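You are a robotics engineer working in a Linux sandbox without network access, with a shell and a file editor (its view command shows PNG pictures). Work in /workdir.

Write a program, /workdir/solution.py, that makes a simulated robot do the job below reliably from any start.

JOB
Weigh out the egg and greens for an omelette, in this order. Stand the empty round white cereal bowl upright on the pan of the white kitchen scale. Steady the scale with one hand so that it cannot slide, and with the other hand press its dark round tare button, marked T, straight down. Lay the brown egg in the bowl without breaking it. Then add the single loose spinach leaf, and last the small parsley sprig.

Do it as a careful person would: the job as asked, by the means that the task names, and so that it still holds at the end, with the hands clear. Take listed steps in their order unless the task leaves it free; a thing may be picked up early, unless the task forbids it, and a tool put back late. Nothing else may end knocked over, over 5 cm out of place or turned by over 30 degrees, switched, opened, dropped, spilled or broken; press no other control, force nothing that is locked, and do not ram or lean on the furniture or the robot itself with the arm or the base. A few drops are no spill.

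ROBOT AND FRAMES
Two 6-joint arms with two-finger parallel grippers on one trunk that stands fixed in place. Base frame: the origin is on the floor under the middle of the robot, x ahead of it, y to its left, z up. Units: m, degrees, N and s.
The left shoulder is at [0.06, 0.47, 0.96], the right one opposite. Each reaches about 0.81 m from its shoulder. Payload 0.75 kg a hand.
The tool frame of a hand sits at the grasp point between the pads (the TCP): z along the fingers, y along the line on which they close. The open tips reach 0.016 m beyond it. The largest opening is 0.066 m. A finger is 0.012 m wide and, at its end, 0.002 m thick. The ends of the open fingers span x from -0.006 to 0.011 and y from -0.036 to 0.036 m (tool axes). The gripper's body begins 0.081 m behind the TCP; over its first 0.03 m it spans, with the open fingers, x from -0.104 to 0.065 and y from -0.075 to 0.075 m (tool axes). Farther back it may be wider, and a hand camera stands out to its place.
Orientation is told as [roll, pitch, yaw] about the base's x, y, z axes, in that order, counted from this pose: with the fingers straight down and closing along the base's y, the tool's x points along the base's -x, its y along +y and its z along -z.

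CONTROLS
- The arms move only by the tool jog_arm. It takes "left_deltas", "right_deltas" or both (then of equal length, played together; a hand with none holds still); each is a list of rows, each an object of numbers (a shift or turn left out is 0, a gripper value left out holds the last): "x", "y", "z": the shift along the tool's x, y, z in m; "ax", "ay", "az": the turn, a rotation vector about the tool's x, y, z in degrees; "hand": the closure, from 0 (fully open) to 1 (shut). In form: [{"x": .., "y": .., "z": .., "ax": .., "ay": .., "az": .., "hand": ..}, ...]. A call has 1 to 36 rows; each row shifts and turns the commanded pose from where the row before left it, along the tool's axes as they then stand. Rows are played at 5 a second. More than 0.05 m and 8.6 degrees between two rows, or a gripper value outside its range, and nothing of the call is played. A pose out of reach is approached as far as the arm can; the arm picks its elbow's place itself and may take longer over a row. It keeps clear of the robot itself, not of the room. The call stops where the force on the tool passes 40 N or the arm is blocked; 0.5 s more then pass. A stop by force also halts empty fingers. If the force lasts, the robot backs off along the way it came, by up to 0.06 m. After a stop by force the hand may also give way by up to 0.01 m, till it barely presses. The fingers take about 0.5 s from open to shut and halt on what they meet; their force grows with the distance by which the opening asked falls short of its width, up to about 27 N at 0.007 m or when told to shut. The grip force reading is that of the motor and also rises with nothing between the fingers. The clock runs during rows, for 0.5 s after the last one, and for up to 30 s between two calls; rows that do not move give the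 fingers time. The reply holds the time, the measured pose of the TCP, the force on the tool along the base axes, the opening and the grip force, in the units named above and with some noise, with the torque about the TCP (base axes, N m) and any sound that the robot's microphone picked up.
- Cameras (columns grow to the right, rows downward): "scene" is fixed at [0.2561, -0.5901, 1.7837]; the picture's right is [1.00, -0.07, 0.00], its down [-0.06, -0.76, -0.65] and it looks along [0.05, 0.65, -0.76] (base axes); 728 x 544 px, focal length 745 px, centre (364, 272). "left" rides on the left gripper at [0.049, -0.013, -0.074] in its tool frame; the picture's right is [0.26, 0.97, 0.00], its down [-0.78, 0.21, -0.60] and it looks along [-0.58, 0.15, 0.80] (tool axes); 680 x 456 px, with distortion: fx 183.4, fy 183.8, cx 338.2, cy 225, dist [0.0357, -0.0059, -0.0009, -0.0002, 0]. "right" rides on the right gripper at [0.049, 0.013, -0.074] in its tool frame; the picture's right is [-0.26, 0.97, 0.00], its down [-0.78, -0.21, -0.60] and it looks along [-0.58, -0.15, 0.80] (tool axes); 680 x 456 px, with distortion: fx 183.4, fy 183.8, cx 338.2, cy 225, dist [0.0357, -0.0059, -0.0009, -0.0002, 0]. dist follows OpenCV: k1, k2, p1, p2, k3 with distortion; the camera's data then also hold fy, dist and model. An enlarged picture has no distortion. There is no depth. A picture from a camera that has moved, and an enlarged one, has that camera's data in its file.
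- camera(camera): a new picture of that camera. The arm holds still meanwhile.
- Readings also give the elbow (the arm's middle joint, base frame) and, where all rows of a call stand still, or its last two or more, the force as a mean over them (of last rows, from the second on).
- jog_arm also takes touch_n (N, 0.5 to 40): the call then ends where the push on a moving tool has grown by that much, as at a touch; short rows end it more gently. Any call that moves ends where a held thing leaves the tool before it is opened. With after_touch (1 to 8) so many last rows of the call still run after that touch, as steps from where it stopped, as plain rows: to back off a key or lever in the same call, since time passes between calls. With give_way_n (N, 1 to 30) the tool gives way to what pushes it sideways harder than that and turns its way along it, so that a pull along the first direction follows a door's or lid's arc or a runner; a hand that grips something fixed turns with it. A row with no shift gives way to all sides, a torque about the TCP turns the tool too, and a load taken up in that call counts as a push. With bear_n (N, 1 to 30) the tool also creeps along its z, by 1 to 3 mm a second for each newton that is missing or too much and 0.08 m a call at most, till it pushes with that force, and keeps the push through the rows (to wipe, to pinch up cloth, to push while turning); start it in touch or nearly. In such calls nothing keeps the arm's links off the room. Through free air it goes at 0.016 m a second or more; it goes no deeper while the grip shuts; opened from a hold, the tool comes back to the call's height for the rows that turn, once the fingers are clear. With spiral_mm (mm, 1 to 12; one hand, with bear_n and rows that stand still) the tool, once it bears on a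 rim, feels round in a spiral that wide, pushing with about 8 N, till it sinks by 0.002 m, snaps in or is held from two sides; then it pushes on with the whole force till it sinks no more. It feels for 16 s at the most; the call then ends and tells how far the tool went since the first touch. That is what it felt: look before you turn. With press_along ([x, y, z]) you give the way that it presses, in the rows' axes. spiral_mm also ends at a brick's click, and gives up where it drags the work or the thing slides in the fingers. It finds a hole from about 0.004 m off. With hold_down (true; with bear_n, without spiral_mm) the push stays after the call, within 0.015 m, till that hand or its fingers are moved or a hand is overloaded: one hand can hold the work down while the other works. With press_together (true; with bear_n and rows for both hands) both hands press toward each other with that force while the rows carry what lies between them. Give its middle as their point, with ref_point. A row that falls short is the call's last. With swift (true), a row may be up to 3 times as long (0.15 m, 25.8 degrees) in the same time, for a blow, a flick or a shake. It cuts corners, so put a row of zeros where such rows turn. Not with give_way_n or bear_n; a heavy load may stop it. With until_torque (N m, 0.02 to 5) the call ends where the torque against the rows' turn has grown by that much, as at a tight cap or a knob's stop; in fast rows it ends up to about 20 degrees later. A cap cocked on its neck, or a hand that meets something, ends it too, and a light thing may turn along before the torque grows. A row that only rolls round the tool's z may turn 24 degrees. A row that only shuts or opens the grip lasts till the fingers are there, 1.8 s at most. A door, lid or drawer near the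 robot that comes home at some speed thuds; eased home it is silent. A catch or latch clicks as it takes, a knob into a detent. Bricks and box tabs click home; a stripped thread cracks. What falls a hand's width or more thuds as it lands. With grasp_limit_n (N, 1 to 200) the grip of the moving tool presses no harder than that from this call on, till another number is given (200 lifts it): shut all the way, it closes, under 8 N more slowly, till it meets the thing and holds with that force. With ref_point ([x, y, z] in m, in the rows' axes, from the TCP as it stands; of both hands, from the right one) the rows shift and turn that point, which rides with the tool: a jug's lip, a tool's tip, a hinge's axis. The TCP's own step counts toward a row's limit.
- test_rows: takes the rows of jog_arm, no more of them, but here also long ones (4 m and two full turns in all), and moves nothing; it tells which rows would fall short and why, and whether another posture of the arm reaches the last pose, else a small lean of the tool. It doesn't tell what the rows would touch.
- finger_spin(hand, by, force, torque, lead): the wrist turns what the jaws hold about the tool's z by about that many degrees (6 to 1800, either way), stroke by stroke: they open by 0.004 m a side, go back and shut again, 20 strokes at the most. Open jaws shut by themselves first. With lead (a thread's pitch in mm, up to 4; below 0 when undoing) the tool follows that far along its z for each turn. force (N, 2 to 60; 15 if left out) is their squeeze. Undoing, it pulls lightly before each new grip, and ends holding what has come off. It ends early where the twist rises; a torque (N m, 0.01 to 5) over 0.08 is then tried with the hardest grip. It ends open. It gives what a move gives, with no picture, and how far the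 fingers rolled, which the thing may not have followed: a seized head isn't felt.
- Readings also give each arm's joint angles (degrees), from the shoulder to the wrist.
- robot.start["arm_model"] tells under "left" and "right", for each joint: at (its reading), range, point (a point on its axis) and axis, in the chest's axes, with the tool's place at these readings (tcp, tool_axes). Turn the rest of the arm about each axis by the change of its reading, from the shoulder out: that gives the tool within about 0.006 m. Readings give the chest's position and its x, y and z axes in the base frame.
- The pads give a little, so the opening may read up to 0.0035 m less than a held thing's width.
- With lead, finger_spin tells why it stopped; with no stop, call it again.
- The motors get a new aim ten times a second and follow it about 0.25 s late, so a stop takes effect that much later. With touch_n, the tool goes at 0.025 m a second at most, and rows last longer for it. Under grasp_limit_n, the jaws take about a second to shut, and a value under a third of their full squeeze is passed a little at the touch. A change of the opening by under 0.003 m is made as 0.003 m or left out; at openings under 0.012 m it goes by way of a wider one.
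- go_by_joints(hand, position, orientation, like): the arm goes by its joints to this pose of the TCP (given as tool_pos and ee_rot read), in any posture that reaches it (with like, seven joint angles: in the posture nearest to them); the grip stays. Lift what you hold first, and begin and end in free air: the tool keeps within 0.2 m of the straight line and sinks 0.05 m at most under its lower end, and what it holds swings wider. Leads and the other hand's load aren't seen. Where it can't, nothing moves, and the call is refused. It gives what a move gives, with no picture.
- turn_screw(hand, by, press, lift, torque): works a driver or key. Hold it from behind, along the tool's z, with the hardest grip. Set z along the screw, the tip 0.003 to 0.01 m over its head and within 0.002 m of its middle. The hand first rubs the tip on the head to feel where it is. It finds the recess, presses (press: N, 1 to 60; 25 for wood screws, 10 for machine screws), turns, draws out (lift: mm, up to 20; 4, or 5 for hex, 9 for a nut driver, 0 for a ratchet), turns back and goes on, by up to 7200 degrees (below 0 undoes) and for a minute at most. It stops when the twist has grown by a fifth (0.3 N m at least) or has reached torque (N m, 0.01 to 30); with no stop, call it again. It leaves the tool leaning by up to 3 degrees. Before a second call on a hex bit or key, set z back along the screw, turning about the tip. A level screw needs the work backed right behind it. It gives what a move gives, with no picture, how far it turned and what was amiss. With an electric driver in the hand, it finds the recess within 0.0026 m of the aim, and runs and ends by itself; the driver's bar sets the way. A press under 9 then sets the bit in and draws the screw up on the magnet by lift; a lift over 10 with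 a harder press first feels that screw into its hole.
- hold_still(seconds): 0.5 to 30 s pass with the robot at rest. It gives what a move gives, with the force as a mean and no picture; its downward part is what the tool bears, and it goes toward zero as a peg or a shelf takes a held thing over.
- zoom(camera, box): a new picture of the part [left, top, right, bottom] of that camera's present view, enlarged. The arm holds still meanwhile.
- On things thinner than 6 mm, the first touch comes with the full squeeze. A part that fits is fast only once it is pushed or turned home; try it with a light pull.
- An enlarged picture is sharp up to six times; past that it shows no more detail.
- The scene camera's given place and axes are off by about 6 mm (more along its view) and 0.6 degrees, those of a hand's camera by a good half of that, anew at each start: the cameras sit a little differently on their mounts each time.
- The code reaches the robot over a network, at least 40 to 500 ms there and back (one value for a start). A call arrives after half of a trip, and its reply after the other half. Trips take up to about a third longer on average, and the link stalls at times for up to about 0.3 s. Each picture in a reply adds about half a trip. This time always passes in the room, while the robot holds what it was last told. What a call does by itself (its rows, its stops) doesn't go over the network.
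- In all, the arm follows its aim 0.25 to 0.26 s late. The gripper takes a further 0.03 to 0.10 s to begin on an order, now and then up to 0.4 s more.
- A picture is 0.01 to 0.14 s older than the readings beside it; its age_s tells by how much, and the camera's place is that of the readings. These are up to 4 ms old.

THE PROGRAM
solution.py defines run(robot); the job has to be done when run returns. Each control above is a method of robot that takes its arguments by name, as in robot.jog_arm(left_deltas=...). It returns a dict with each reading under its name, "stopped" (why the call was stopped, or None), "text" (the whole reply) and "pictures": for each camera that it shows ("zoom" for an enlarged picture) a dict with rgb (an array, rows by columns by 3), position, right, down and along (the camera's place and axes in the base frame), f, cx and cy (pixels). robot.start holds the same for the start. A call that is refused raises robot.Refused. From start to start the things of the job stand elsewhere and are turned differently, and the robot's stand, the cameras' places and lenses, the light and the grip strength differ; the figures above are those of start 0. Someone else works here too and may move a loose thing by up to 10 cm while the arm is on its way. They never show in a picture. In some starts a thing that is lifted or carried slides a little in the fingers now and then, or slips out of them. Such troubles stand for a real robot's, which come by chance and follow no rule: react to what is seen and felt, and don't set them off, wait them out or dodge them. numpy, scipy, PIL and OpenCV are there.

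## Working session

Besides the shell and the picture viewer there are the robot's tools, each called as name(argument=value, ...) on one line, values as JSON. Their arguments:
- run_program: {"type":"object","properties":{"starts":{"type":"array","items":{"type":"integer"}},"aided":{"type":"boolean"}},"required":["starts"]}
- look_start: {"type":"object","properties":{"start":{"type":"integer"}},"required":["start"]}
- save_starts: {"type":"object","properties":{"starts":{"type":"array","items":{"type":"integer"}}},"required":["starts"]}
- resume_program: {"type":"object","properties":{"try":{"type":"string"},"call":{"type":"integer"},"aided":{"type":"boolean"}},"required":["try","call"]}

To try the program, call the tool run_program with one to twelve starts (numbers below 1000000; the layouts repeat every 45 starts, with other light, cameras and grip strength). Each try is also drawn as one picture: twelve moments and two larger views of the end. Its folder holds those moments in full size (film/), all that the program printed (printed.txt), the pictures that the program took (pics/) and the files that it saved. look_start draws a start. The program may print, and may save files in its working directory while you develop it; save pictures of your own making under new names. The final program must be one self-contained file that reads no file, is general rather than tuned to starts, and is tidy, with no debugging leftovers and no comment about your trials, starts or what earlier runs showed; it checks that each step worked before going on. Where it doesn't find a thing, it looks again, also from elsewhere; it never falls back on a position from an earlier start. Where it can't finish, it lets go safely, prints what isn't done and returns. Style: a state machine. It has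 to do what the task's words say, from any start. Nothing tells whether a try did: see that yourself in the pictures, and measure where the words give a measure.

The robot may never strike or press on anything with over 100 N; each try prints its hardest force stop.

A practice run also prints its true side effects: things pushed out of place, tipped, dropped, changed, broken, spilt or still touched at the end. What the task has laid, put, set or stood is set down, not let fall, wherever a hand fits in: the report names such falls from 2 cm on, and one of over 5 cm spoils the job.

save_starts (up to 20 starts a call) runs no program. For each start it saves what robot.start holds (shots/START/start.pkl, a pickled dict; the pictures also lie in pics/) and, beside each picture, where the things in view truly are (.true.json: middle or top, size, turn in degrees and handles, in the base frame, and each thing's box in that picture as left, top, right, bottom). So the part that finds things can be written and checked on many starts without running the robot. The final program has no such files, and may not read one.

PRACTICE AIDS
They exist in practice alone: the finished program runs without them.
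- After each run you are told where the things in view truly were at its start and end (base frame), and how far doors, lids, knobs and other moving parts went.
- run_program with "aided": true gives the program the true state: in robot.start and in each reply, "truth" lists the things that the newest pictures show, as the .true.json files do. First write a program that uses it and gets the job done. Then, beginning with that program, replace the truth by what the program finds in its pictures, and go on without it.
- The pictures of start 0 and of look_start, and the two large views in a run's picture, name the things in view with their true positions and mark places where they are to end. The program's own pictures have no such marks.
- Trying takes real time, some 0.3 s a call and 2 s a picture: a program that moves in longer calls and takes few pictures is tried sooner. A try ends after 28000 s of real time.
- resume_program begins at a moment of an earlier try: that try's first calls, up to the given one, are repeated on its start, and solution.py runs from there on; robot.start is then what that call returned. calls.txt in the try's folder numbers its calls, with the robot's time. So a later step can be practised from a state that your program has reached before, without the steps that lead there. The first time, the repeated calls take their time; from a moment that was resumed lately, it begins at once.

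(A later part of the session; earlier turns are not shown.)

View /workdir/runs/032_start102/film.png

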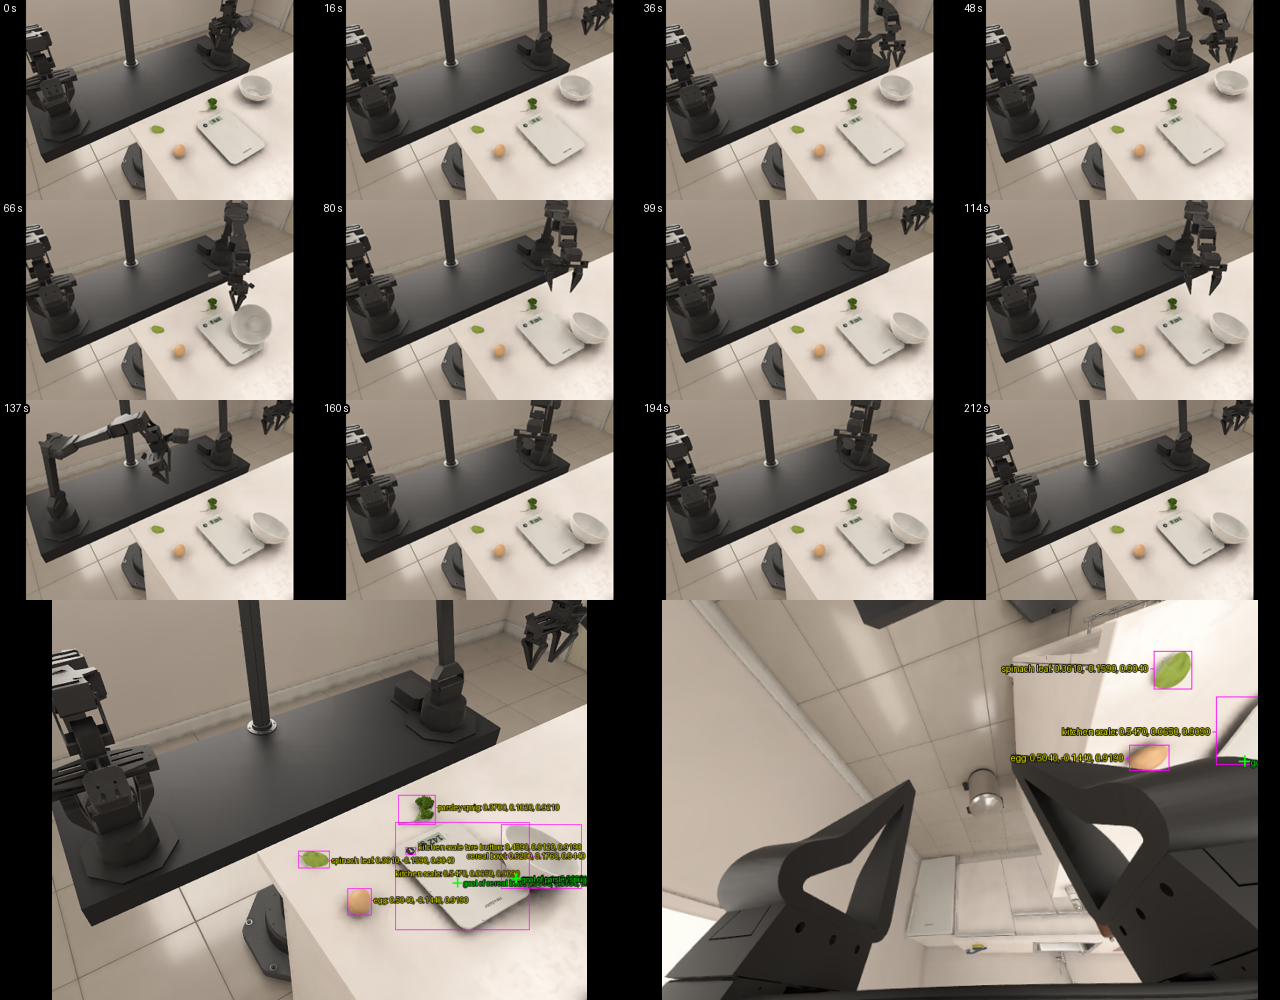

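```bash
cd /workdir; wc -l src/*.py; cat src/00_head.py src/05_dev.py
```

```text
  151 src/00_head.py
   46 src/05_dev.py
  489 src/10_vision.py
  322 src/20_arm.py
  381 src/30_plan.py
  550 src/40_job.py
 1939 total
"""Weigh out an egg, a spinach leaf and a parsley sprig in a tared bowl.

The scene camera finds the things. Each arm is calibrated against the scale with its own camera,
which then guides every grasp. A state machine works through the steps and checks each of them.
Lengths are in metres and angles in radians unless a name says otherwise.
"""
from dataclasses import dataclass, replace
from enum import Enum, auto
from functools import lru_cache
from itertools import chain, product

import cv2
import numpy as np
from scipy import ndimage
from scipy.optimize import least_squares
from scipy.spatial import ConvexHull
from scipy.spatial.distance import cdist
from scipy.spatial.transform import Rotation

# ---------------------------------------------------------------- the things

COUNTER = 0.900
WORK_AREA = np.array([[0.17, -0.52], [0.74, 0.56]])

SCALE_TOP = COUNTER + 0.018
SCALE_HALF = np.array([0.110, 0.085])
SCALE_SLAB = 0.0058
# Places on the scale's face: u runs from its middle toward the display, v toward the button's side.
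PAN = np.array([-0.018, 0.0])
PAN_HALF = np.array([0.070, 0.073])
BUTTON = np.array([0.0865, 0.055])
BUTTON_RADIUS = 0.009
BUTTON_TOP = SCALE_TOP + 0.003
DISPLAY = np.array([0.087, 0.0])
DISPLAY_HALF = np.array([0.012, 0.030])

BOWL_HEIGHT = 0.068
RIM_RADIUS = 0.074
FOOT_RADIUS = 0.030
BOWL_FLOOR = 0.008
# The middle of the bowl's wall as radius and height above the foot, from the floor to the rim.
BOWL_WALL = np.array([[0.0, 0.0045], [0.030, 0.0045], [0.039, 0.010], [0.050, 0.019], [0.060, 0.0295],
                      [0.066, 0.040], [0.070, 0.052], [0.073, 0.065]])
WALL_HALF = 0.0035


@dataclass(frozen=True)
class Food:
    name: str
    middle: float        # height of its middle over what it lies on
    half_height: float
    heaped: float        # how high over the bowl's floor it comes to lie on what is there before it
    area: float          # as seen from above
    bite: float          # how far the fingertips reach past its middle
    squeeze: float       # N
    turn_cost: float     # of gripping it a radian off square
    lean_cost: float     # of the fingers leaning by a radian
    tilt_cost: float     # of one fingertip standing a radian higher than the other
    grips: tuple         # where along its longer side it may be taken


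EGG = Food("egg", 0.020, 0.021, 0.0, 0.00178, 0.012, 8.0, 1.6, 4.0, 12.0, (0.0,))
SPINACH = Food("spinach leaf", 0.005, 0.004, 0.016, 0.00165, 0.003, 2.5, 12.0, 45.0, 200.0, (0.0,))
PARSLEY = Food("parsley sprig", 0.019, 0.015, 0.024, 0.00190, 0.013, 4.5, 4.0, 4.0, 15.0,
               (-0.024, -0.016, -0.008, 0.0, 0.008, 0.016, 0.024))
FOODS = (EGG, SPINACH, PARSLEY)

# ---------------------------------------------------------------- the robot

SHOULDERS = {"left": np.array([0.06, 0.47, 0.96]), "right": np.array([0.06, -0.47, 0.96])}
SHOULDER, ELBOW, PITCH = 1, 2, 4
UPPER_ARM = np.array([0.06, 0.0, 0.30])
FOREARM = 0.30
HAND = 0.20
TIP = 0.016
TIP_MIDDLE = 0.0025
TIP_HALF_WIDTH = 0.006
FULL_OPENING = 0.066
FULL_SQUEEZE = 200.0
CAMERA = np.array([0.049, 0.0, -0.074])
FINGERS_DOWN = np.diag([-1.0, 1.0, -1.0])

# ---------------------------------------------------------------- geometry

UP = np.array([0.0, 0.0, 1.0])


def rot_x(angle):
    c, s = np.cos(angle), np.sin(angle)
    return np.array([[1.0, 0.0, 0.0], [0.0, c, -s], [0.0, s, c]])


def rot_y(angle):
    c, s = np.cos(angle), np.sin(angle)
    return np.array([[c, 0.0, s], [0.0, 1.0, 0.0], [-s, 0.0, c]])


def rot_z(angle):
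    c, s = np.cos(angle), np.sin(angle)
    return np.array([[c, -s, 0.0], [s, c, 0.0], [0.0, 0.0, 1.0]])


def turn(vector):
    return Rotation.from_rotvec(vector).as_matrix()


def turn_of(matrix):
    return Rotation.from_matrix(matrix).as_rotvec()


def heading(angle):
    return np.stack([np.cos(angle), np.sin(angle)], -1)


def bearing(vector):
    return np.arctan2(vector[1], vector[0])


def wrap(angle):
    return (angle + np.pi) % (2 * np.pi) - np.pi


def at(xy, z):
    """The point or points xy at height z."""
    xy = np.asarray(xy, float)[..., :2]
    return np.concatenate([xy, np.broadcast_to(z, xy.shape[:-1])[..., None]], -1)


def norm(vector):
    return np.linalg.norm(vector, axis=-1)


def degrees(low, high, step):
    """Angles from low to high degrees, in radians."""
    return np.radians(np.arange(low, high + step / 2, step))


def rings(*radii, count=8):
    """The origin and points on circles about it."""
    spokes = heading(np.arange(count) * 2 * np.pi / count)
    return np.vstack([np.zeros((1, 2))] + [radius * spokes for radius in radii])


def closure(opening):
    return float(np.clip(1 - opening / FULL_OPENING, 0, 1))


class Setback(Exception):
    """A step did not go as planned."""


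import pickle as _pickle
np.set_printoptions(suppress=True, linewidth=220, precision=4)
_LOG = []
TRACE_FILE = "log.txt"
def trace(*items):
    def show(v):
        if isinstance(v, (float, np.floating)): return "%.4f" % v
        return str(v)
    line = " ".join(show(v) for v in items)
    if TRACE_FILE is None: print(line)
    elif TRACE_FILE:
        with open(TRACE_FILE, "a") as f: f.write(line + "\n")


_COUNT = [0]
def dev_keep(view):
    _COUNT[0] += 1
    name = "v%03d" % _COUNT[0]
    if TRACE_FILE:
        cv2.imwrite(name + ".jpg", view.rgb[..., ::-1], [cv2.IMWRITE_JPEG_QUALITY, 95])
        _pickle.dump({k: v for k, v in vars(view).items() if k != "rgb"}, open(name + ".pkl", "wb"))
    return name
_WATCH = [None]
_LAST = {}
def dev_note(arm, reply):
    out = ""
    for t in reply.get("truth", []):
        if t["name"] not in ("cereal bowl", "kitchen scale", "egg", "spinach leaf", "parsley sprig"): continue
        c = np.array(t.get("centre", [0, 0, 0]))
        if t["name"] == _WATCH[0]:
            out = "| %s tilt %s" % (t["centre"], t["tilt"]) + out
        if t["name"] not in _LAST: _LAST[t["name"]] = c
        if norm(c - _LAST[t["name"]]) > 0.004:
            if t["name"] != _WATCH[0] or norm(arm.pose.point - c) > 0.11:
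                out += " MOVED %s %s->%s" % (t["name"], _LAST[t["name"]].tolist(), c.tolist())
            _LAST[t["name"]] = c
    other = "left" if arm.side == "right" else "right"
    if reply[other + "_tool_pos"][2] < 0.96: out += " other z %.4f Fz %.1f" % (reply[other + "_tool_pos"][2], reply[other + "_wrist_force"][2])
    return out
def dev_watch(name):
    _WATCH[0] = name
    return name
def dev_say(c):
    if c.arm is None: return "none %.1f" % c.cost
    z = c.pose.axes[:, 2]; q = np.degrees(c.arm.joints_for(c.pose))
    return "%s cost %.1f lean %.0f L %.3f roll %.0f at %s open %.3f %s" % (c.arm.side, c.cost, np.degrees(np.arccos(min(1, -z[2]))), norm(c.pose.point - HAND * z - c.arm.shoulder), q[5], c.pose.point, c.opening, "RELAY" if isinstance(c.detail, Sighting) else c.detail if not isinstance(c.detail, Choice) else "")
```

```bash
cd /workdir; sed -n 1,420p src/40_job.py
```

```text
# ---------------------------------------------------------------- the job

class State(Enum):
    SURVEY = auto()
    CALIBRATE = auto()
    NEXT = auto()
    LOOK = auto()
    PICK = auto()
    PLACE = auto()
    TARE = auto()
    RECOVER = auto()
    LEAVE = auto()
    END = auto()


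BOWL, TARE = "bowl", "tare"
STEPS = {BOWL: "standing the bowl on the scale", TARE: "taring the scale", EGG: "laying the egg in the bowl",
         SPINACH: "adding the spinach leaf", PARSLEY: "adding the parsley sprig"}
HOVER = 0.075
MOST_TRIES = 12
ZERO_TEXT_LENGTH = 0.033
# How far a hand's command goes on past what it touches: the soft joints make about 1 N of each millimetre.
TOUCH_PUSH = 0.009
HARDEST_PUSH = 0.022
STEADY_FORCE = 14.0


@dataclass
class Hold:
    grasp: Choice
    load: np.ndarray    # the held thing as balls in tool axes

    def middle(self, pose):
        return pose.carry(np.average(self.load[:, :3], 0, self.load[:, 3] ** 2))


class Job:
    def __init__(self, robot):
        self.robot = robot
        self.arms = Arm(robot, "left"), Arm(robot, "right")
        self.scale = self.bowl = self.hull = None
        self.foods = {}
        self.done, self.step = set(), BOWL
        self.tries = dict.fromkeys(STEPS, 0)
        self.active = self.hold = self.missed = None
        self.steady_costs = STEADY_COSTS.copy()

    def run(self):
        handlers = {State.SURVEY: self.survey, State.CALIBRATE: self.calibrate, State.NEXT: self.next_step,
                    State.LOOK: self.look, State.PICK: self.pick, State.PLACE: self.place, State.TARE: self.tare,
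                    State.RECOVER: self.recover, State.LEAVE: self.leave}
        state = State.SURVEY
        while state is not State.END:
            trace("=====", state.name, dev_watch(getattr(self.step, "name", "cereal bowl")))
            try:
                state = handlers[state]()
            except (Setback, self.robot.Refused) as setback:
                print(f"While {STEPS[self.step]}: {setback}.")
                trace("SETBACK", setback)
                self.tries[self.step] += 1
                state = State.RECOVER if self.tries[self.step] < MOST_TRIES else State.LEAVE
        missing = [text for step, text in STEPS.items() if step not in self.done]
        print("Not done: " + "; ".join(missing) + "." if missing else "All done.")

    # ---- what is known

    def other(self, arm):
        return self.arms[arm is self.arms[0]]

    def calibrated(self):
        return all(len(arm.sightings) >= 2 for arm in self.arms)

    def room(self, without=None):
        balls = [seen.balls for food, seen in self.foods.items() if food is not without]
        return Room(self.scale, None if without == BOWL else self.bowl, np.vstack(balls + [np.zeros((0, 4))]))

    def floor_at(self, xy):
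        return SCALE_TOP if np.all(np.abs(self.scale.local(xy)) < SCALE_HALF) else COUNTER

    def floor_in_bowl(self, food):
        return self.bowl[2] + BOWL_FLOOR + food.heaped

    def bowl_on_pan(self):
        return self.bowl is not None and norm(self.scale.local(self.bowl) - PAN) < 0.038

    def in_bowl(self, food):
        return food in self.foods and self.foods[food].floor not in (COUNTER, SCALE_TOP)

    def spot_scale(self, view, area):
        """Tell whether the view shows the scale; note its place if that differs by more than the view may err."""
        found = find_scale(view, area, self.bowl, self.scale)
        trace("scale", found)
        fixed = norm(view.position - self.robot.start["pictures"]["scene"]["position"]) < 0.01
        least, error = (0.5, 0.006) if fixed else (0.4, 0.022)
        if not found or found[1] < least:
            return False
        if self.scale is None or norm(found[0].place(BUTTON) - self.scale.place(BUTTON)) > error:
            self.scale = found[0]
        return True

    def spot_bowl(self, view, area):
        """Note the bowl's place if the view shows it; tell whether it does."""
        finds = [(find_bowl(view, area, floor), floor) for floor in (COUNTER, SCALE_TOP)]
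        finds = [(found[1], at(found[0], floor)) for found, floor in finds if found and self.floor_at(found[0]) == floor]
        strength, foot = max(finds, key=lambda find: find[0], default=(0.0, None))
        trace("bowl", finds)
        if strength > 0.35:
            self.bowl = foot
        return strength > 0.35

    def spot_food(self, view, food, area):
        """Note the food's place if the view shows it; tell whether it does."""
        step = max(0.0007, np.max(area[1] - area[0]) / 900)
        expected = self.foods[food].floor if food in self.foods else COUNTER
        seen = find_food(view, food, area, expected, step)
        if seen:
            point = at(seen.xy, expected + food.middle)
            floor = self.floor_at(view.slide(point, SCALE_TOP + food.middle))
            if self.bowl is not None and norm(view.slide(point, self.bowl[2] + BOWL_HEIGHT)[:2] - self.bowl[:2]) < RIM_RADIUS:
                floor = self.floor_in_bowl(food)
            if floor != expected:
                seen = find_food(view, food, around(view.slide(point, floor + food.middle), 0.07), floor, 0.0007)
        trace("food", food.name, seen and (seen.xy, round(np.degrees(seen.angle)), round(seen.length, 3), round(seen.width, 3), seen.whole, seen.floor))
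        if seen:
            self.foods[food] = seen
        return seen is not None

    def spot(self, view, thing, area):
        return self.spot_bowl(view, area) if thing == BOWL else self.spot_food(view, thing, area)

    def where(self, thing):
        if thing == BOWL:
            return None if self.bowl is None else self.bowl + 0.05 * UP
        return at(self.foods[thing].xy, self.foods[thing].floor) if thing in self.foods else None

    def glance(self, area):
        """The scene camera's view of the area, wherever the arms are."""
        lens = View(self.robot.start["pictures"]["scene"])
        box = lens.box(at(list(product(*area.T)), SCALE_TOP))
        view = View(self.robot.zoom(camera="scene", box=box)["pictures"]["zoom"])
        trace("  look scene", dev_keep(view))
        return view

    def scene_view(self, area=WORK_AREA):
        self.send_home(*self.arms)
        return self.glance(area)

    def scale_moved(self, arm):
        """Whether the scene camera, or else the hand's, shows that the scale has been moved; if so, note where to."""
        scale, area = self.scale, around(self.scale.place(BUTTON), 0.13)
        if not self.spot_scale(self.glance(around(scale.xy, 0.24)), area):
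            self.spot_scale(arm.look(scale.xy, 0.24), area)
        return self.scale is not scale

    # ---- moving

    def move(self, arm, joints, opening=None):
        if self.scale is None:
            arm.glide(joints, 0.028)
        elif self.hold and self.hold.grasp.arm is arm:
            travel(arm, joints, self.room(self.step), self.hold.load, step=0.018)
        else:
            travel(arm, joints, self.room(), opening=opening)

    def send_home(self, *arms):
        for arm in arms:
            if norm(arm.joints - arm.home) > np.radians(8):
                self.move(arm, arm.home)

    def bring(self, arm, joints, opening=None):
        """Take the arm, with what it holds, to the joint position while the other one keeps away."""
        self.send_home(self.other(arm))
        self.active = arm
        self.move(arm, joints, opening)

    def view_from_above(self, arm, target, distance, reach, **stance):
        self.bring(arm, arm.viewpoint(target, distance, **stance), FULL_OPENING)
        return arm.look(target, reach, target[2])

    def nearest(self, xy):
        return min(self.arms, key=lambda arm: arm.distance(xy) - 0.08 * (arm is self.active))

    # ---- states

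    def survey(self):
        """Find the scale, and with it whatever else is in view."""
        scale = self.scale
        views = chain([View(self.robot.start["pictures"]["scene"])], self.wide_views()) if scale is None else [self.scene_view()]
        for view in views:
            if self.spot_scale(view, WORK_AREA):
                break
        if self.scale is None:
            self.tries[BOWL] += 2
            raise Setback("the scale is not in sight")
        if scale is not None and self.scale is not scale:
            for arm in self.arms:
                arm.forget()
            raise Setback("the scale has been moved")
        for thing in (BOWL, *FOODS):
            self.spot(view, thing, WORK_AREA)
        # The counter is convex, so it holds everything between the things that lie on it.
        covered = [self.scale.corners()[:, :2]] + [seen.outline for seen in self.foods.values()]
        if self.bowl is not None:
            covered.append(self.bowl[:2] + rings(FOOT_RADIUS))
        self.hull = ConvexHull(np.vstack(covered))
        return State.NEXT if self.calibrated() else State.CALIBRATE

    def calibrate(self):
        """Let each hand look at the scale until two looks agree on how its readings are off."""
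        looks = ((0.36, 24, 0), (0.27, 0, 0), (0.31, 10, 20), (0.31, 10, -20), (0.40, 15, 0), (0.42, 24, 15))
        for arm in self.arms[::-1]:
            for distance, lean, swerve in looks:
                if len(arm.sightings) >= 2:
                    break
                if arm.mount is None and not arm.sightings:
                    arm.measure_mount()
                target = at(self.scale.place(0.35 * BUTTON), SCALE_TOP)
                self.bring(arm, arm.viewpoint(target, distance, np.radians(lean), np.radians(swerve)), FULL_OPENING)
                if arm.mount is None:
                    arm.measure_mount()
                arm.calibrate(self.scale, self.bowl)
            if len(arm.sightings) < 2:
                arm.forget()
                raise Setback(f"the {arm.side} hand did not see the scale where it was expected")
        return State.SURVEY

    def next_step(self):
        if not self.bowl_on_pan():
            self.done.discard(BOWL)
        for self.step in STEPS:
            if self.step not in self.done:
                return State.TARE if self.step == TARE else State.LOOK
        return State.LEAVE

    def wide_views(self):
        yield self.scene_view()
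        for arm, y in product(self.arms, (0.0, 0.25)):
            yield self.view_from_above(arm, np.array([0.44, np.sign(arm.shoulder[1]) * y, COUNTER]), 0.38, 0.3)

    def views_of(self, thing):
        """Views that may show the thing and the areas to search in them, the likeliest first."""
        place = self.where(thing)
        if place is not None:
            arm = self.nearest(place)
            yield self.view_from_above(arm, place, 0.23, 0.15), around(place, 0.13)
            yield self.view_from_above(arm, place, 0.34, 0.24), around(place, 0.22)
        for view in self.wide_views():
            yield view, WORK_AREA

    def look(self):
        """Find the thing of the present step, and see whether it is where it belongs."""
        thing = self.step
        for view, area in self.views_of(thing):
            if self.bowl_on_pan():
                self.spot_scale(view, around(self.scale.place(BUTTON), 0.10))
                if thing != BOWL and np.all(view.shows(self.bowl, 40)):
                    self.spot_bowl(view, around(self.bowl, 0.03))
            if self.spot(view, thing, area):
                break
        else:
            self.tries[thing] += 2
            raise Setback("it is not in sight")
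        if not (self.bowl_on_pan() if thing == BOWL else self.in_bowl(thing)):
            return State.PICK
        if thing is SPINACH:
            # The leaf may have pushed the egg aside, or it may cover it.
            egg = find_food(view, EGG, around(self.bowl, 0.09), self.floor_in_bowl(EGG))
            trace("egg again", egg and (egg.xy, egg.whole))
            if egg and egg.whole:
                self.foods[EGG] = egg
        self.done.add(thing)
        return State.NEXT

    def plan_grasp(self, arm):
        if self.step == BOWL:
            return plan_rim(arm, self.room(), self.bowl[None], np.zeros(1), RIM_LEAN)
        # A grip that has failed is tried again with the hand tipped a little to either side.
        bias = np.radians(2.5) * (0, 0, 1, -1)[self.tries[self.step] % 4]
        return plan_food_grasp(arm, self.room(self.step), self.step, self.foods[self.step], bias)

    def load_of(self, grasp):
        if self.step == BOWL:
            level = rim_pose(grasp.arm, np.zeros(3), 0.0, RIM_LEAN + RIM_SAG)
            return in_hand(level, bowl_balls(np.zeros(3)))
        return in_hand(grasp.pose, self.foods[self.step].balls)

    def plan_delivery(self, grasp):
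        """Where the arm sets down what it takes with the grasp: at its goal, or for the other arm."""
        thing, giver, taker, room = self.step, grasp.arm, self.other(grasp.arm), self.room(self.step)

        def to_goal(arm):
            if thing == BOWL:
                return plan_bowl_on_pan(arm, self.arms, room, self.foods.values())
            return plan_release(arm, room, thing, self.load_of(grasp), min(grasp.detail + 0.010, FULL_OPENING))

        direct = to_goal(giver)
        if direct.cost < RELAY_COST:
            return direct
        onward = to_goal(taker).cost + RELAY_COST
        if onward >= min(direct.cost, WORST_COST):
            return direct
        if thing == BOWL:
            relay = plan_bowl_relay(giver, taker, room, self.hull)
        else:
            relay = plan_food_relay(grasp, taker, room, thing, self.foods[thing], self.hull)
        return cheapest([direct, replace(relay, cost=relay.cost + onward)])

    def pick(self):
        """Take the thing with the arm that has the easier way, looking again from just above it."""
        thing = self.step
        grasps = [grasp for grasp in map(self.plan_grasp, self.arms) if grasp]
        grasp = cheapest([replace(grasp, cost=grasp.cost + self.plan_delivery(grasp).cost) for grasp in grasps])
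        trace("grasp", dev_say(grasp))
        if not grasp:
            raise Setback("no arm reaches both it and its place")
        arm = grasp.arm
        for _ in range(4):
            self.bring(arm, arm.over(grasp.pose, HOVER), FULL_OPENING)
            place, before = self.where(thing), self.foods.get(thing)
            if not self.spot_from_close_by(arm):
                self.miss(place)
            seen = self.foods.get(thing)
            if seen and norm(seen.xy - before.xy) < 0.008 and len(before.balls) > len(seen.balls):
                # From close by a finger may hide the stalk.
                self.foods[thing] = replace(seen, balls=before.moved(seen.xy, 0.0, seen.floor).balls)
            hovered, grasp = grasp, self.plan_grasp(arm)
            trace("grasp", dev_say(grasp))
            if not grasp:
                self.tries[thing] += 1
                return State.PICK if self.tries[thing] < MOST_TRIES else State.LEAVE
            if norm(self.where(thing) - place) < 0.015 and hovered.pose.gap(grasp.pose)[1] < 0.4 and (not seen or seen.whole):
                break
        self.close_on(grasp)
        return State.PLACE

    def spot_from_close_by(self, arm):
        place = self.where(self.step)
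        return self.spot(arm.look(place, 0.14 if self.step == BOWL else 0.09, place[2]), self.step, around(place, 0.09))

    def miss(self, place):
        """Take it that the thing has left the place, unless it was missed there before and then found there again."""
        missed, self.missed = self.missed, place
        if missed is None or norm(place - missed) > 0.015:
            raise Setback("it is no longer where it was")

    def close_on(self, grasp):
        thing, arm = self.step, grasp.arm
        arm.glide(arm.over(grasp.pose, 0.045), opening=grasp.opening)
        place, known = self.where(thing), (self.bowl, dict(self.foods))
        if not (self.spot_from_close_by(arm) and norm(self.where(thing) - place) < 0.015):
            self.miss(place)
        trace("still there", (self.where(thing) - place) * 1000)
        self.bowl, self.foods = known
        arm.descend(grasp.pose, (0.032, 0.021, 0.010))
        if thing is SPINACH:
            # The leaf is so flat that the fingertips must slide over what it lies on.
            if not arm.lower(grasp.pose.point[2] - 0.025, 0.006):
                raise Setback("the fingertips found nothing under the leaf")
            trace("at grasp", (arm.pose.point - grasp.pose.point) * 1000)
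            arm.scrape_shut(thing.squeeze)
        else:
            arm.descend(grasp.pose, (0.0,))
            trace("at grasp", (arm.pose.point - grasp.pose.point) * 1000)
            arm.grip(FULL_SQUEEZE if thing == BOWL else thing.squeeze)
        low, high = (0.003, 0.02) if thing == BOWL else (grasp.detail - 0.02, grasp.opening - 0.005)
        if not low < arm.opening < high:
            raise Setback("the fingers did not get hold of it")
        if thing != BOWL:
            grasp = replace(grasp, detail=arm.opening)
        self.hold = Hold(grasp, self.load_of(grasp))
        arm.rise(0.035, 0.008)

    def holding(self):
        return self.hold is not None and self.hold.grasp.arm.opening > 0.002

    def check_hold(self):
        if not self.holding():
            raise Setback("it slipped from the fingers")

    def bowl_moved(self, arm):
        """Look at the bowl from above it; note its place and tell whether that has changed much."""
        bowl, area = self.bowl, around(self.bowl, 0.11)
        if not (self.spot_bowl(arm.look(bowl, 0.16, bowl[2] + BOWL_HEIGHT), area)
                or self.spot_bowl(self.glance(around(bowl, 0.24)), area)):
            raise Setback("the bowl is not in sight")
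        return norm(self.bowl - bowl) > 0.012

    def place(self):
        """Carry the held thing to its place, look at that place once more and set the thing down."""
        thing, arm = self.step, self.hold.grasp.arm
        if thing == BOWL:
            self.scale_moved(arm)
        for _ in range(3):
            self.check_hold()
            goal, bowl = self.plan_delivery(self.hold.grasp), self.bowl
            trace("goal", dev_say(goal))
            if not goal:
                raise Setback("its place is out of reach")
            into_bowl = thing != BOWL and not isinstance(goal.detail, Sighting)
            self.bring(arm, arm.over(goal.pose, 0.085 if into_bowl else 0.035))
            if not (self.bowl_moved(arm) if into_bowl else self.scale_moved(arm)):
                break
            if into_bowl:
                self.scale_moved(arm)
        else:
            raise Setback("its place does not stay put")
        self.check_hold()
        # The parsley is let go just over the leaf, which may stand on edge.
        spare = 0.006 * (into_bowl and thing is PARSLEY)
        self.set_down(goal.pose.shifted(self.bowl - bowl + spare * UP), goal.opening)
        if thing == BOWL:
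            self.bowl = goal.detail
        elif into_bowl:
            self.foods[thing] = self.foods[thing].moved(self.hold.middle(arm.pose)[:2], 0.0, self.floor_in_bowl(thing))
        else:
            self.foods[thing] = goal.detail
        self.hold = None
        self.tries[thing] += 1
        if thing is PARSLEY:
            # Its tufts may catch between the fingers.
```

```bash
cd /workdir; sed -n 420,560p src/40_job.py
```

```text
            # Its tufts may catch between the fingers.
            arm.rise(0.018)
            arm.set_opening(min(goal.opening + 0.016, FULL_OPENING))
        arm.rise(goal.pose.point[2] + (0.09 if into_bowl else HOVER) - arm.pose.point[2])
        return State.LOOK if self.tries[thing] <= MOST_TRIES else State.LEAVE

    def set_down(self, pose, opening):
        arm = self.hold.grasp.arm
        try:
            arm.glide(arm.over(pose, 0.022), 0.012)
            arm.glide(arm.over(pose, 0.010), 0.008)
            arm.lower(pose.point[2] - {BOWL: 0.02, EGG: 0.012}.get(self.step, 0.0), 0.005)
        except Setback:
            # Greens that come to rest on something are pushed out of the light grip, and are down already.
            if self.step in (BOWL, EGG) or arm.pose.point[2] > pose.point[2] + 0.025:
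                raise
        trace("landed", arm.push, (arm.pose.point - pose.point) * 1000)
        arm.set_opening(opening)

    def tare(self):
        """Hold the scale down by its casing with one hand and press the button with the other."""
        press = plan_tare(self.arms, self.room(), self.steady_costs)
        trace("tare", dev_say(press), press and dev_say(press.detail))
        if not press:
            raise Setback("the hands do not reach the button and the casing together")
        steady, presser, holder = press.detail, press.arm, press.detail.arm
        # Should this fail, another place on the casing is tried next.
        self.steady_costs[steady.detail] += 2.0
        self.steady(steady)
        clicked = self.press(press, self.room().also(arm_balls(holder, holder.pose)))
        holder.rise(0.09)
        travel(presser, presser.home, self.room().also(arm_balls(holder, holder.pose)))
        if not clicked:
            raise Setback("the button did not click")
        lengths = (text_length(view, self.scale) for view in self.display_views())
        if next(filter(None, lengths), 0.0) > ZERO_TEXT_LENGTH:
            raise Setback("the scale does not show zero")
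        self.done.add(TARE)
        return State.NEXT

    def steady(self, touch):
        arm, height = touch.arm, touch.pose.point[2]
        self.bring(arm, arm.over(touch.pose, 0.05), 0.0)
        if self.scale_moved(arm):
            self.done.discard(BOWL)
            raise Setback("the scale has been moved")
        arm.descend(touch.pose, (0.025, 0.010))
        met = arm.lower(height - 0.025, TOUCH_PUSH)
        while met and arm.borne < STEADY_FORCE and arm.push < HARDEST_PUSH - 0.004:
            met = arm.lower(height - 0.04, arm.push + 0.002, 0.003)
        trace("steady", (arm.pose.point - touch.pose.point) * 1000)
        if not (met and -0.011 < arm.pose.point[2] - height < 0.009):
            raise Setback("the steadying hand did not come to rest on the scale")

    def press(self, touch, room):
        """Press the button home and let it go; tell whether it clicked."""
        arm, pose, expected = touch.arm, touch.pose, self.scale.place(BUTTON)
        travel(arm, arm.over(pose, 0.06), room, opening=FULL_OPENING / 2)
        button = find_button(arm.look(expected, 0.06), self.scale)
        trace("button", None if button is None else (button - expected) * 1000)
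        if button is not None:
            pose = pose.shifted(at(button - expected, 0.0))
        clicks = arm.clicks
        arm.glide(arm.over(pose, 0.04), opening=0.0)
        arm.descend(pose, (0.022, 0.008))
        while arm.clicks == clicks and arm.push < HARDEST_PUSH and arm.pose.point[2] > pose.point[2] - 0.014:
            arm.nudge(-0.003)
        arm.nudge(-0.004)
        arm.lower(pose.point[2] - 0.02, TOUCH_PUSH)
        trace("pressed", arm.clicks > clicks, arm.push, (arm.pose.point - pose.point) * 1000)
        arm.rise(0.08)
        return arm.clicks > clicks

    def display_views(self):
        """Views in which the bowl does not hide the scale's display."""
        corners = at(self.scale.place(DISPLAY + DISPLAY_HALF * list(product((-1, 1), repeat=2))), SCALE_TOP)
        middle = corners.mean(0)
        if not np.any(behind_bowl(View(self.robot.start["pictures"]["scene"]).position, corners, self.bowl)):
            yield self.scene_view(around(middle, 0.06))
        for arm in sorted(self.arms, key=lambda arm: arm.distance(middle)):
            for distance, swerve in product((0.24, 0.32), degrees(-40, 40, 20)[[2, 1, 3, 0, 4]]):
                joints = arm.viewpoint(middle, distance, swerve=swerve)
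                if not np.any(behind_bowl(arm.pose_at(joints).carry(CAMERA), corners, self.bowl)):
                    yield self.view_from_above(arm, middle, distance, 0.07, swerve=swerve)
                    break

    def recover(self):
        """Get the hands free after a setback, and go on from what is then the case."""
        if self.hold:
            self.hold.grasp.arm.rise(0.02)
            self.hold.grasp.arm.settle()
        if self.holding():
            return State.PLACE
        self.free_hands()
        return State.NEXT if self.calibrated() else State.SURVEY

    def free_hands(self):
        if self.hold:
            # What has slipped from the fingers is looked for under them first.
            arm, xy = self.hold.grasp.arm, self.hold.middle(self.hold.grasp.arm.pose)[:2]
            if self.step == BOWL:
                self.bowl = at(xy, self.floor_at(xy))
            else:
                self.foods[self.step] = self.foods[self.step].moved(xy, 0.0, self.floor_at(xy))
            self.hold = None
            arm.set_opening(min(arm.opening + 0.02, FULL_OPENING))
        for arm in self.arms:
            if arm.pose.point[2] < 1.0:
                arm.rise(1.01 - arm.pose.point[2])
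        if self.step == TARE:
            for arm in self.arms:
                travel(arm, arm.home, self.room().also(arm_balls(self.other(arm), self.other(arm).pose)))

    def leave(self):
        """Put back what is still held and take the hands away."""
        for _ in range(MOST_TRIES):
            try:
                if self.holding():
                    grasp = self.hold.grasp
                    self.bring(grasp.arm, grasp.arm.over(grasp.pose, 0.035))
                    self.set_down(grasp.pose, grasp.opening)
                self.free_hands()
                self.send_home(*self.arms)
                break
            except (Setback, self.robot.Refused) as setback:
                print(f"While taking the hands away: {setback}.")
        return State.END


def run(robot):
    Job(robot).run()
```

```bash
cd /workdir; cat src/20_arm.py
```

```text
# ---------------------------------------------------------------- kinematics

@dataclass
class Pose:
    point: np.ndarray
    axes: np.ndarray

    def shifted(self, vector):
        return Pose(self.point + vector, self.axes)

    def carry(self, local):
        return self.point + np.asarray(local) @ self.axes.T

    def local(self, points):
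        return (np.asarray(points) - self.point) @ self.axes

    def toward(self, other, share):
        return Pose(self.point + share * (other.point - self.point),
                    self.axes @ turn(share * turn_of(self.axes.T @ other.axes)))

    def gap(self, other):
        return norm(other.point - self.point), norm(turn_of(self.axes.T @ other.axes))


def read_pose(reply, side):
    turned = Rotation.from_euler("xyz", reply[f"{side}_ee_rot"], degrees=True).as_matrix()
    return Pose(np.array(reply[f"{side}_tool_pos"]), turned @ FINGERS_DOWN)


def arm_points(side, joints):
    """Elbow, wrist and the tool's pose."""
    waist = rot_z(joints[0])
    elbow = SHOULDERS[side] + waist @ rot_y(joints[SHOULDER]) @ UPPER_ARM
    forearm = waist @ rot_y(joints[SHOULDER] + joints[ELBOW])
    wrist = elbow + FOREARM * forearm[:, 2]
    axes = forearm @ rot_z(joints[3]) @ rot_y(joints[PITCH]) @ rot_z(joints[5])
    return elbow, wrist, Pose(wrist + HAND * axes[:, 2], axes)


def forward(side, joints):
    return arm_points(side, joints)[2]


def inverse(side, pose):
    """Joints with the elbow up; a pose out of reach gives the stretched arm."""
    wrist = pose.point - HAND * pose.axes[:, 2] - SHOULDERS[side]
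    upper, kink = norm(UPPER_ARM), np.arctan2(UPPER_ARM[0], UPPER_ARM[2])
    bend = np.arccos(np.clip((wrist @ wrist - upper ** 2 - FOREARM ** 2) / (2 * upper * FOREARM), -1, 1))
    waist = bearing(wrist)
    shoulder = (np.arctan2(norm(wrist[:2]), wrist[2]) - kink
                - np.arctan2(FOREARM * np.sin(bend), upper + FOREARM * np.cos(bend)))
    rest = (rot_z(waist) @ rot_y(shoulder + bend + kink)).T @ pose.axes
    return np.array([waist, shoulder, bend + kink, np.arctan2(rest[1, 2], rest[0, 2]),
                     np.arccos(np.clip(rest[2, 2], -1, 1)), np.arctan2(rest[2, 1], -rest[2, 0])])


def tool_axes(facing, lean=0.0, lean_toward=None):
    """Fingers down with the camera looking toward the bearing facing, then their tips swung out by lean."""
    toward = facing if lean_toward is None else lean_toward
    return rot_z(toward) @ rot_y(-lean) @ rot_z(facing - toward) @ FINGERS_DOWN


def rows_between(start, goal):
    """Rows for jog_arm that take the command from one pose to the other."""
    distance, angle = start.gap(goal)
    count = int(max(distance / 0.048, angle / np.radians(8.4))) + 1
    poses = [start.toward(goal, share) for share in np.linspace(0, 1, count + 1)]
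    steps = [np.r_[a.local(b.point), np.degrees(turn_of(a.axes.T @ b.axes))] for a, b in zip(poses, poses[1:])]
    return [dict(zip(("x", "y", "z", "ax", "ay", "az"), map(float, step))) for step in steps]


# ---------------------------------------------------------------- an arm

class Arm:
    """Moves one arm in true coordinates: corrects its readings and takes up its joints' friction.

    Things are approached and left by the shoulder alone. At the counter's height that is a
    vertical move, and no other joint has to turn round on the way.
    """

    # How far a command must lead each joint to move it.
    DRAG = np.radians([0.15, 1.0, 0.35, 0.2, 0.25, 0.2])
    JOINT_LOW = np.radians([-150, -85, 25, -150, 15, -168])
    JOINT_HIGH = np.radians([150, 66, 160, 150, 123, 168])
    # With a straighter elbow, the friction of shoulder and elbow together reads like a collision.
    STRETCHED = np.radians(49)

    def __init__(self, robot, side):
        self.robot, self.side, self.shoulder = robot, side, SHOULDERS[side]
        self.mount, self.clicks = None, 0
        self.forget()
        self.drag, self.lead = self.DRAG.copy(), np.zeros(6)
        self.take(robot.start)
        self.home = inverse(side, Pose(self.shoulder + [0.26, 0.0, 0.19], FINGERS_DOWN))

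    def take(self, reply):
        self.read = read_pose(reply, self.side)
        self.joints = inverse(self.side, self.read)
        self.opening = reply[f"{self.side}_opening"]
        self.borne = reply[f"{self.side}_wrist_force"][2]
        self.clicks += "click" in str(reply.get("heard", ""))

    @property
    def pose(self):
        return self.pose_at(self.joints)

    def pose_at(self, joints):
        return forward(self.side, joints + self.offsets).shifted(self.shift)

    def joints_for(self, pose):
        return inverse(self.side, pose.shifted(-self.shift)) - self.offsets

    def reaches(self, pose):
        joints = self.joints_for(pose)
        return bool(np.all((joints > self.JOINT_LOW) & (joints < self.JOINT_HIGH)))

    def outward(self, xy):
        return bearing(xy[:2] - self.shoulder[:2])

    def distance(self, xy):
        return norm(np.asarray(xy)[..., :2] - self.shoulder[:2])

    def raised(self, joints, height):
        return joints - np.eye(6)[SHOULDER] * height / self.distance(self.pose_at(joints).point)

    def over(self, pose, height):
        return self.raised(self.joints_for(pose), height)

    def folded(self, joints):
        """Joint positions that lead from these to an unstretched arm, by the shoulder and then by the elbow."""
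        bend = self.STRETCHED - joints[ELBOW]
        if bend < np.radians(1):
            return [joints]
        corner = joints - bend / 2 * (np.eye(6)[SHOULDER] - np.eye(6)[PITCH])
        return [joints, np.minimum(corner, self.JOINT_HIGH), corner + bend * (np.eye(6)[ELBOW] - np.eye(6)[PITCH])]

    def viewpoint(self, target, distance, lean=0.0, swerve=0.0):
        """Joints with which the camera sees the target from the distance, as steeply as the arm can."""
        toward = self.outward(target) + swerve
        sight = CAMERA + distance * rot_y(np.radians(-7))[:, 2]
        for lean in np.arange(lean, np.radians(62), np.radians(3)):
            axes = tool_axes(toward, lean)
            joints = self.joints_for(Pose(target - axes @ sight, axes))
            if joints[ELBOW] > self.STRETCHED and joints[PITCH] < self.JOINT_HIGH[PITCH]:
                break
        return self.folded(joints)[-1]

    # ---- moving

    def jog(self, rows, **options):
        for first in range(0, len(rows), 36):
            reply = self.robot.jog_arm(**{f"{self.side}_deltas": rows[first:first + 36]}, **options)
            self.take(reply)
            trace("  jog", self.side, reply["time"], len(rows), self.pose.point, "L %.3f" % norm(arm_points(self.side, self.joints)[1] - self.shoulder), "F %.0f" % norm(reply[self.side + "_wrist_force"]), reply[self.side + "_wrist_force"][2], "o", self.opening, reply.get("heard") or "", "STOP " + reply["stopped"][:230] if reply["stopped"] else "", dev_note(self, reply))
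            if reply["stopped"]:
                self.lead = np.zeros(6)
                raise Setback(f"the {self.side} arm was " + reply["stopped"].split(";")[0])

    def follow(self, path, opening=None):
        """Go through the joint positions, one for each row, with the command leading them as needed."""
        joints, rows, before = self.joints, [], np.clip(self.lead / self.drag, -1, 1)
        command = forward(self.side, joints + self.lead)
        for target in np.clip(path, self.JOINT_LOW, self.JOINT_HIGH):
            self.lead = np.clip(self.lead + 4 * (target - joints), -self.drag, self.drag)
            if target[ELBOW] < self.STRETCHED:
                pair = [SHOULDER, ELBOW]
                self.lead[pair] *= np.abs(target - joints)[pair] > 1e-4
            joints, goal = target, forward(self.side, target + self.lead)
            rows += rows_between(command, goal)
            command = goal
        if opening is not None:
            rows[-min(3, len(rows)) if opening > self.opening else 0]["hand"] = closure(opening)
        self.jog(rows)
        if np.max(np.abs(joints - self.joints)) > np.radians(6):
            raise Setback(f"the {self.side} arm did not get where it was sent")
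        # What a joint falls short by after it has turned round tells its drag.
        after = self.lead / self.drag
        lesson = (np.abs(after - before) > 1.9) * after * (joints - self.joints)
        self.drag = np.clip(self.drag + 0.3 * lesson, 0.5 * self.DRAG, 1.8 * self.DRAG)
        self.lead = after * self.drag
        trace("     miss", np.degrees(joints - self.joints).round(2), "drag", np.degrees(self.drag).round(2), after.round(1))

    def paced(self, corners, step):
        """Joint positions for the rows of a way through the corners that begins and ends gently."""
        poses = [self.pose_at(joints) for joints in corners]
        gaps = np.array([a.gap(b) for a, b in zip(poses, poses[1:])])
        rows = np.r_[0.0, np.cumsum(np.max(gaps / [step, np.radians(250 * step)], 1) + 1e-9)]
        shares = np.linspace(0, 1, int(rows[-1]) + 3)[1:]
        shares += 0.4 * (shares ** 2 * (3 - 2 * shares) - shares)
        return list(np.array([np.interp(shares * rows[-1], rows, joint) for joint in np.transpose(corners)]).T)

    def glide(self, joints, step=0.015, opening=None):
        self.follow(self.paced([self.joints, joints], step), opening)

    def rise(self, height, step=0.012):
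        end = self.pose.point[2] + height
        for _ in range(3):
            self.glide(self.raised(self.joints, end - self.pose.point[2]), step)
            if end - self.pose.point[2] < max(0.2 * height, 0.005):
                break

    def descend(self, pose, heights):
        """Come down toward the pose through the heights over it, as long as nothing is in the way."""
        for height in heights:
            self.glide(self.over(pose, height), 0.008)
            if self.pose.point[2] > pose.point[2] + height + 0.009:
                raise Setback("something is in the fingers' way")

    def nudge(self, height):
        """Shift the command by the shoulder alone, however far that takes it from the hand."""
        command = self.joints + self.lead
        goal = self.raised(command, height)
        self.jog(rows_between(forward(self.side, command), forward(self.side, goal)))
        self.lead = goal - self.joints

    @property
    def push(self):
        """How far the command lies under the hand, beyond what friction takes up."""
        return (self.lead - self.drag)[SHOULDER] * self.distance(self.pose.point)

    def lower(self, end, push, stride=0.004):
        """Feel down to the height end; tell whether something holds the hand up against the push."""
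        while self.push < push:
            left = self.pose.point[2] - self.push - end
            if left < 0.0005:
                return False
            self.nudge(-min(stride, left))
        return True

    def set_opening(self, opening):
        self.jog([{"hand": closure(opening)}, {}])

    def grip(self, force):
        self.jog([{"hand": 1.0}, {}], grasp_limit_n=force)
        self.settle()

    def settle(self):
        """Wait for the fingers to come to rest."""
        for _ in range(5):
            opening = self.opening
            self.jog([{}])
            if opening - self.opening < 0.0005:
                break

    def scrape_shut(self, force):
        """Shut fingers whose tips rest on something, easing off them until they slide and at last lift."""
        height, sliding = self.pose.point[2], False
        self.nudge(self.push + 0.6 * self.drag[SHOULDER] * self.distance(self.pose.point))
        self.jog([{"hand": 1.0}], grasp_limit_n=force)
        for _ in range(30):
            opening = self.opening
            if sliding:
                self.jog([{}])
            elif self.pose.point[2] < height + 0.0005:
                self.nudge(0.002)
            else:
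                break
            sliding = opening - self.opening > 0.0005

    # ---- seeing

    def raw_view(self, points):
        """A picture by the hand's camera, enlarged to the points if they are in view."""
        lens, first = View(self.robot.start["pictures"][self.side]), read_pose(self.robot.start, self.side)
        lens.position = self.read.carry(first.local(lens.position))
        lens.axes = lens.axes @ first.axes @ self.read.axes.T
        box = self.corrected(lens).box(points)
        if box is None:
            return View(self.robot.camera(camera=self.side)["pictures"][self.side])
        return View(self.robot.zoom(camera=self.side, box=box)["pictures"]["zoom"])

    def corrected(self, view):
        pose = self.pose
        view.position = pose.carry(self.read.local(view.position) + (0.0 if self.mount is None else self.mount))
        view.axes = view.axes @ self.read.axes @ pose.axes.T
        return view

    def look(self, xy, reach, z=SCALE_TOP):
        view = self.corrected(self.raw_view(at(xy[:2] + reach * heading(degrees(0, 330, 30)), z)))
        trace("  look", self.side, dev_keep(view))
        return view

    # ---- calibration

    def forget(self):
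        self.offsets, self.shift, self.sightings = np.zeros(6), np.zeros(3), []

    def measure_mount(self):
        """Find where the camera sits from how it sees the open fingertips."""
        around_tips = self.pose.carry([[x, y, TIP] for x in (-0.02, 0.03) for y in (-0.06, 0.06)])
        self.mount = find_mount(self.raw_view(around_tips), self.read.point, self.read.axes, self.opening)
        trace("mount", self.side, self.mount)
        if self.mount is not None:
            self.forget()

    def calibrate(self, scale, bowl):
        """Learn the joints' offsets from one more look at the scale."""
        view = self.look(scale.xy, 0.16 if self.sightings else 0.19)
        seen, covariance, score = sight_scale(view, scale, bowl)
        trace("sight", self.side, score, (seen[:3] - np.r_[scale.xy, SCALE_TOP]) * 1000, np.degrees(seen[3:]))
        if score < 0.5:
            return
        pose = self.pose
        floor = np.diag([0.001] * 3 + [np.radians(0.25)] * 3) ** 2
        sightings = self.sightings + [(self.joints, pose.local(seen[:3]), pose.axes.T @ turn(seen[3:]),
                                       at(scale.xy, SCALE_TOP), np.linalg.inv(np.linalg.cholesky(covariance + floor)))]
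        working = inverse(self.side, Pose(self.shoulder + [0.45, 0.0, 0.0], FINGERS_DOWN))

        def residuals(values):
            offsets, shift = values[:6], at(values[6:], 0.0)
            # However far the joints are off, the fingertips mostly are so by millimetres only.
            drift = forward(self.side, working + offsets).point - forward(self.side, working).point
            misses = [offsets / np.radians(4), shift[:2] / 0.012, drift / 0.012]
            for joints, point, axes, middle, weight in sightings:
                hand = forward(self.side, joints + offsets).shifted(shift)
                misses.append(weight @ np.r_[hand.carry(point) - middle, turn_of(hand.axes @ axes)])
            return np.concatenate(misses)

        result = least_squares(residuals, np.r_[self.offsets, self.shift[:2]], x_scale=0.01)
        trace("calibrate", self.side, 2 * result.cost, np.degrees(result.x[:6]).round(1), result.x[6:] * 1000)
        if 2 * result.cost < 30 + 15 * len(sightings):
            self.offsets, self.shift, self.sightings = result.x[:6], at(result.x[6:], 0.0), sightings
```

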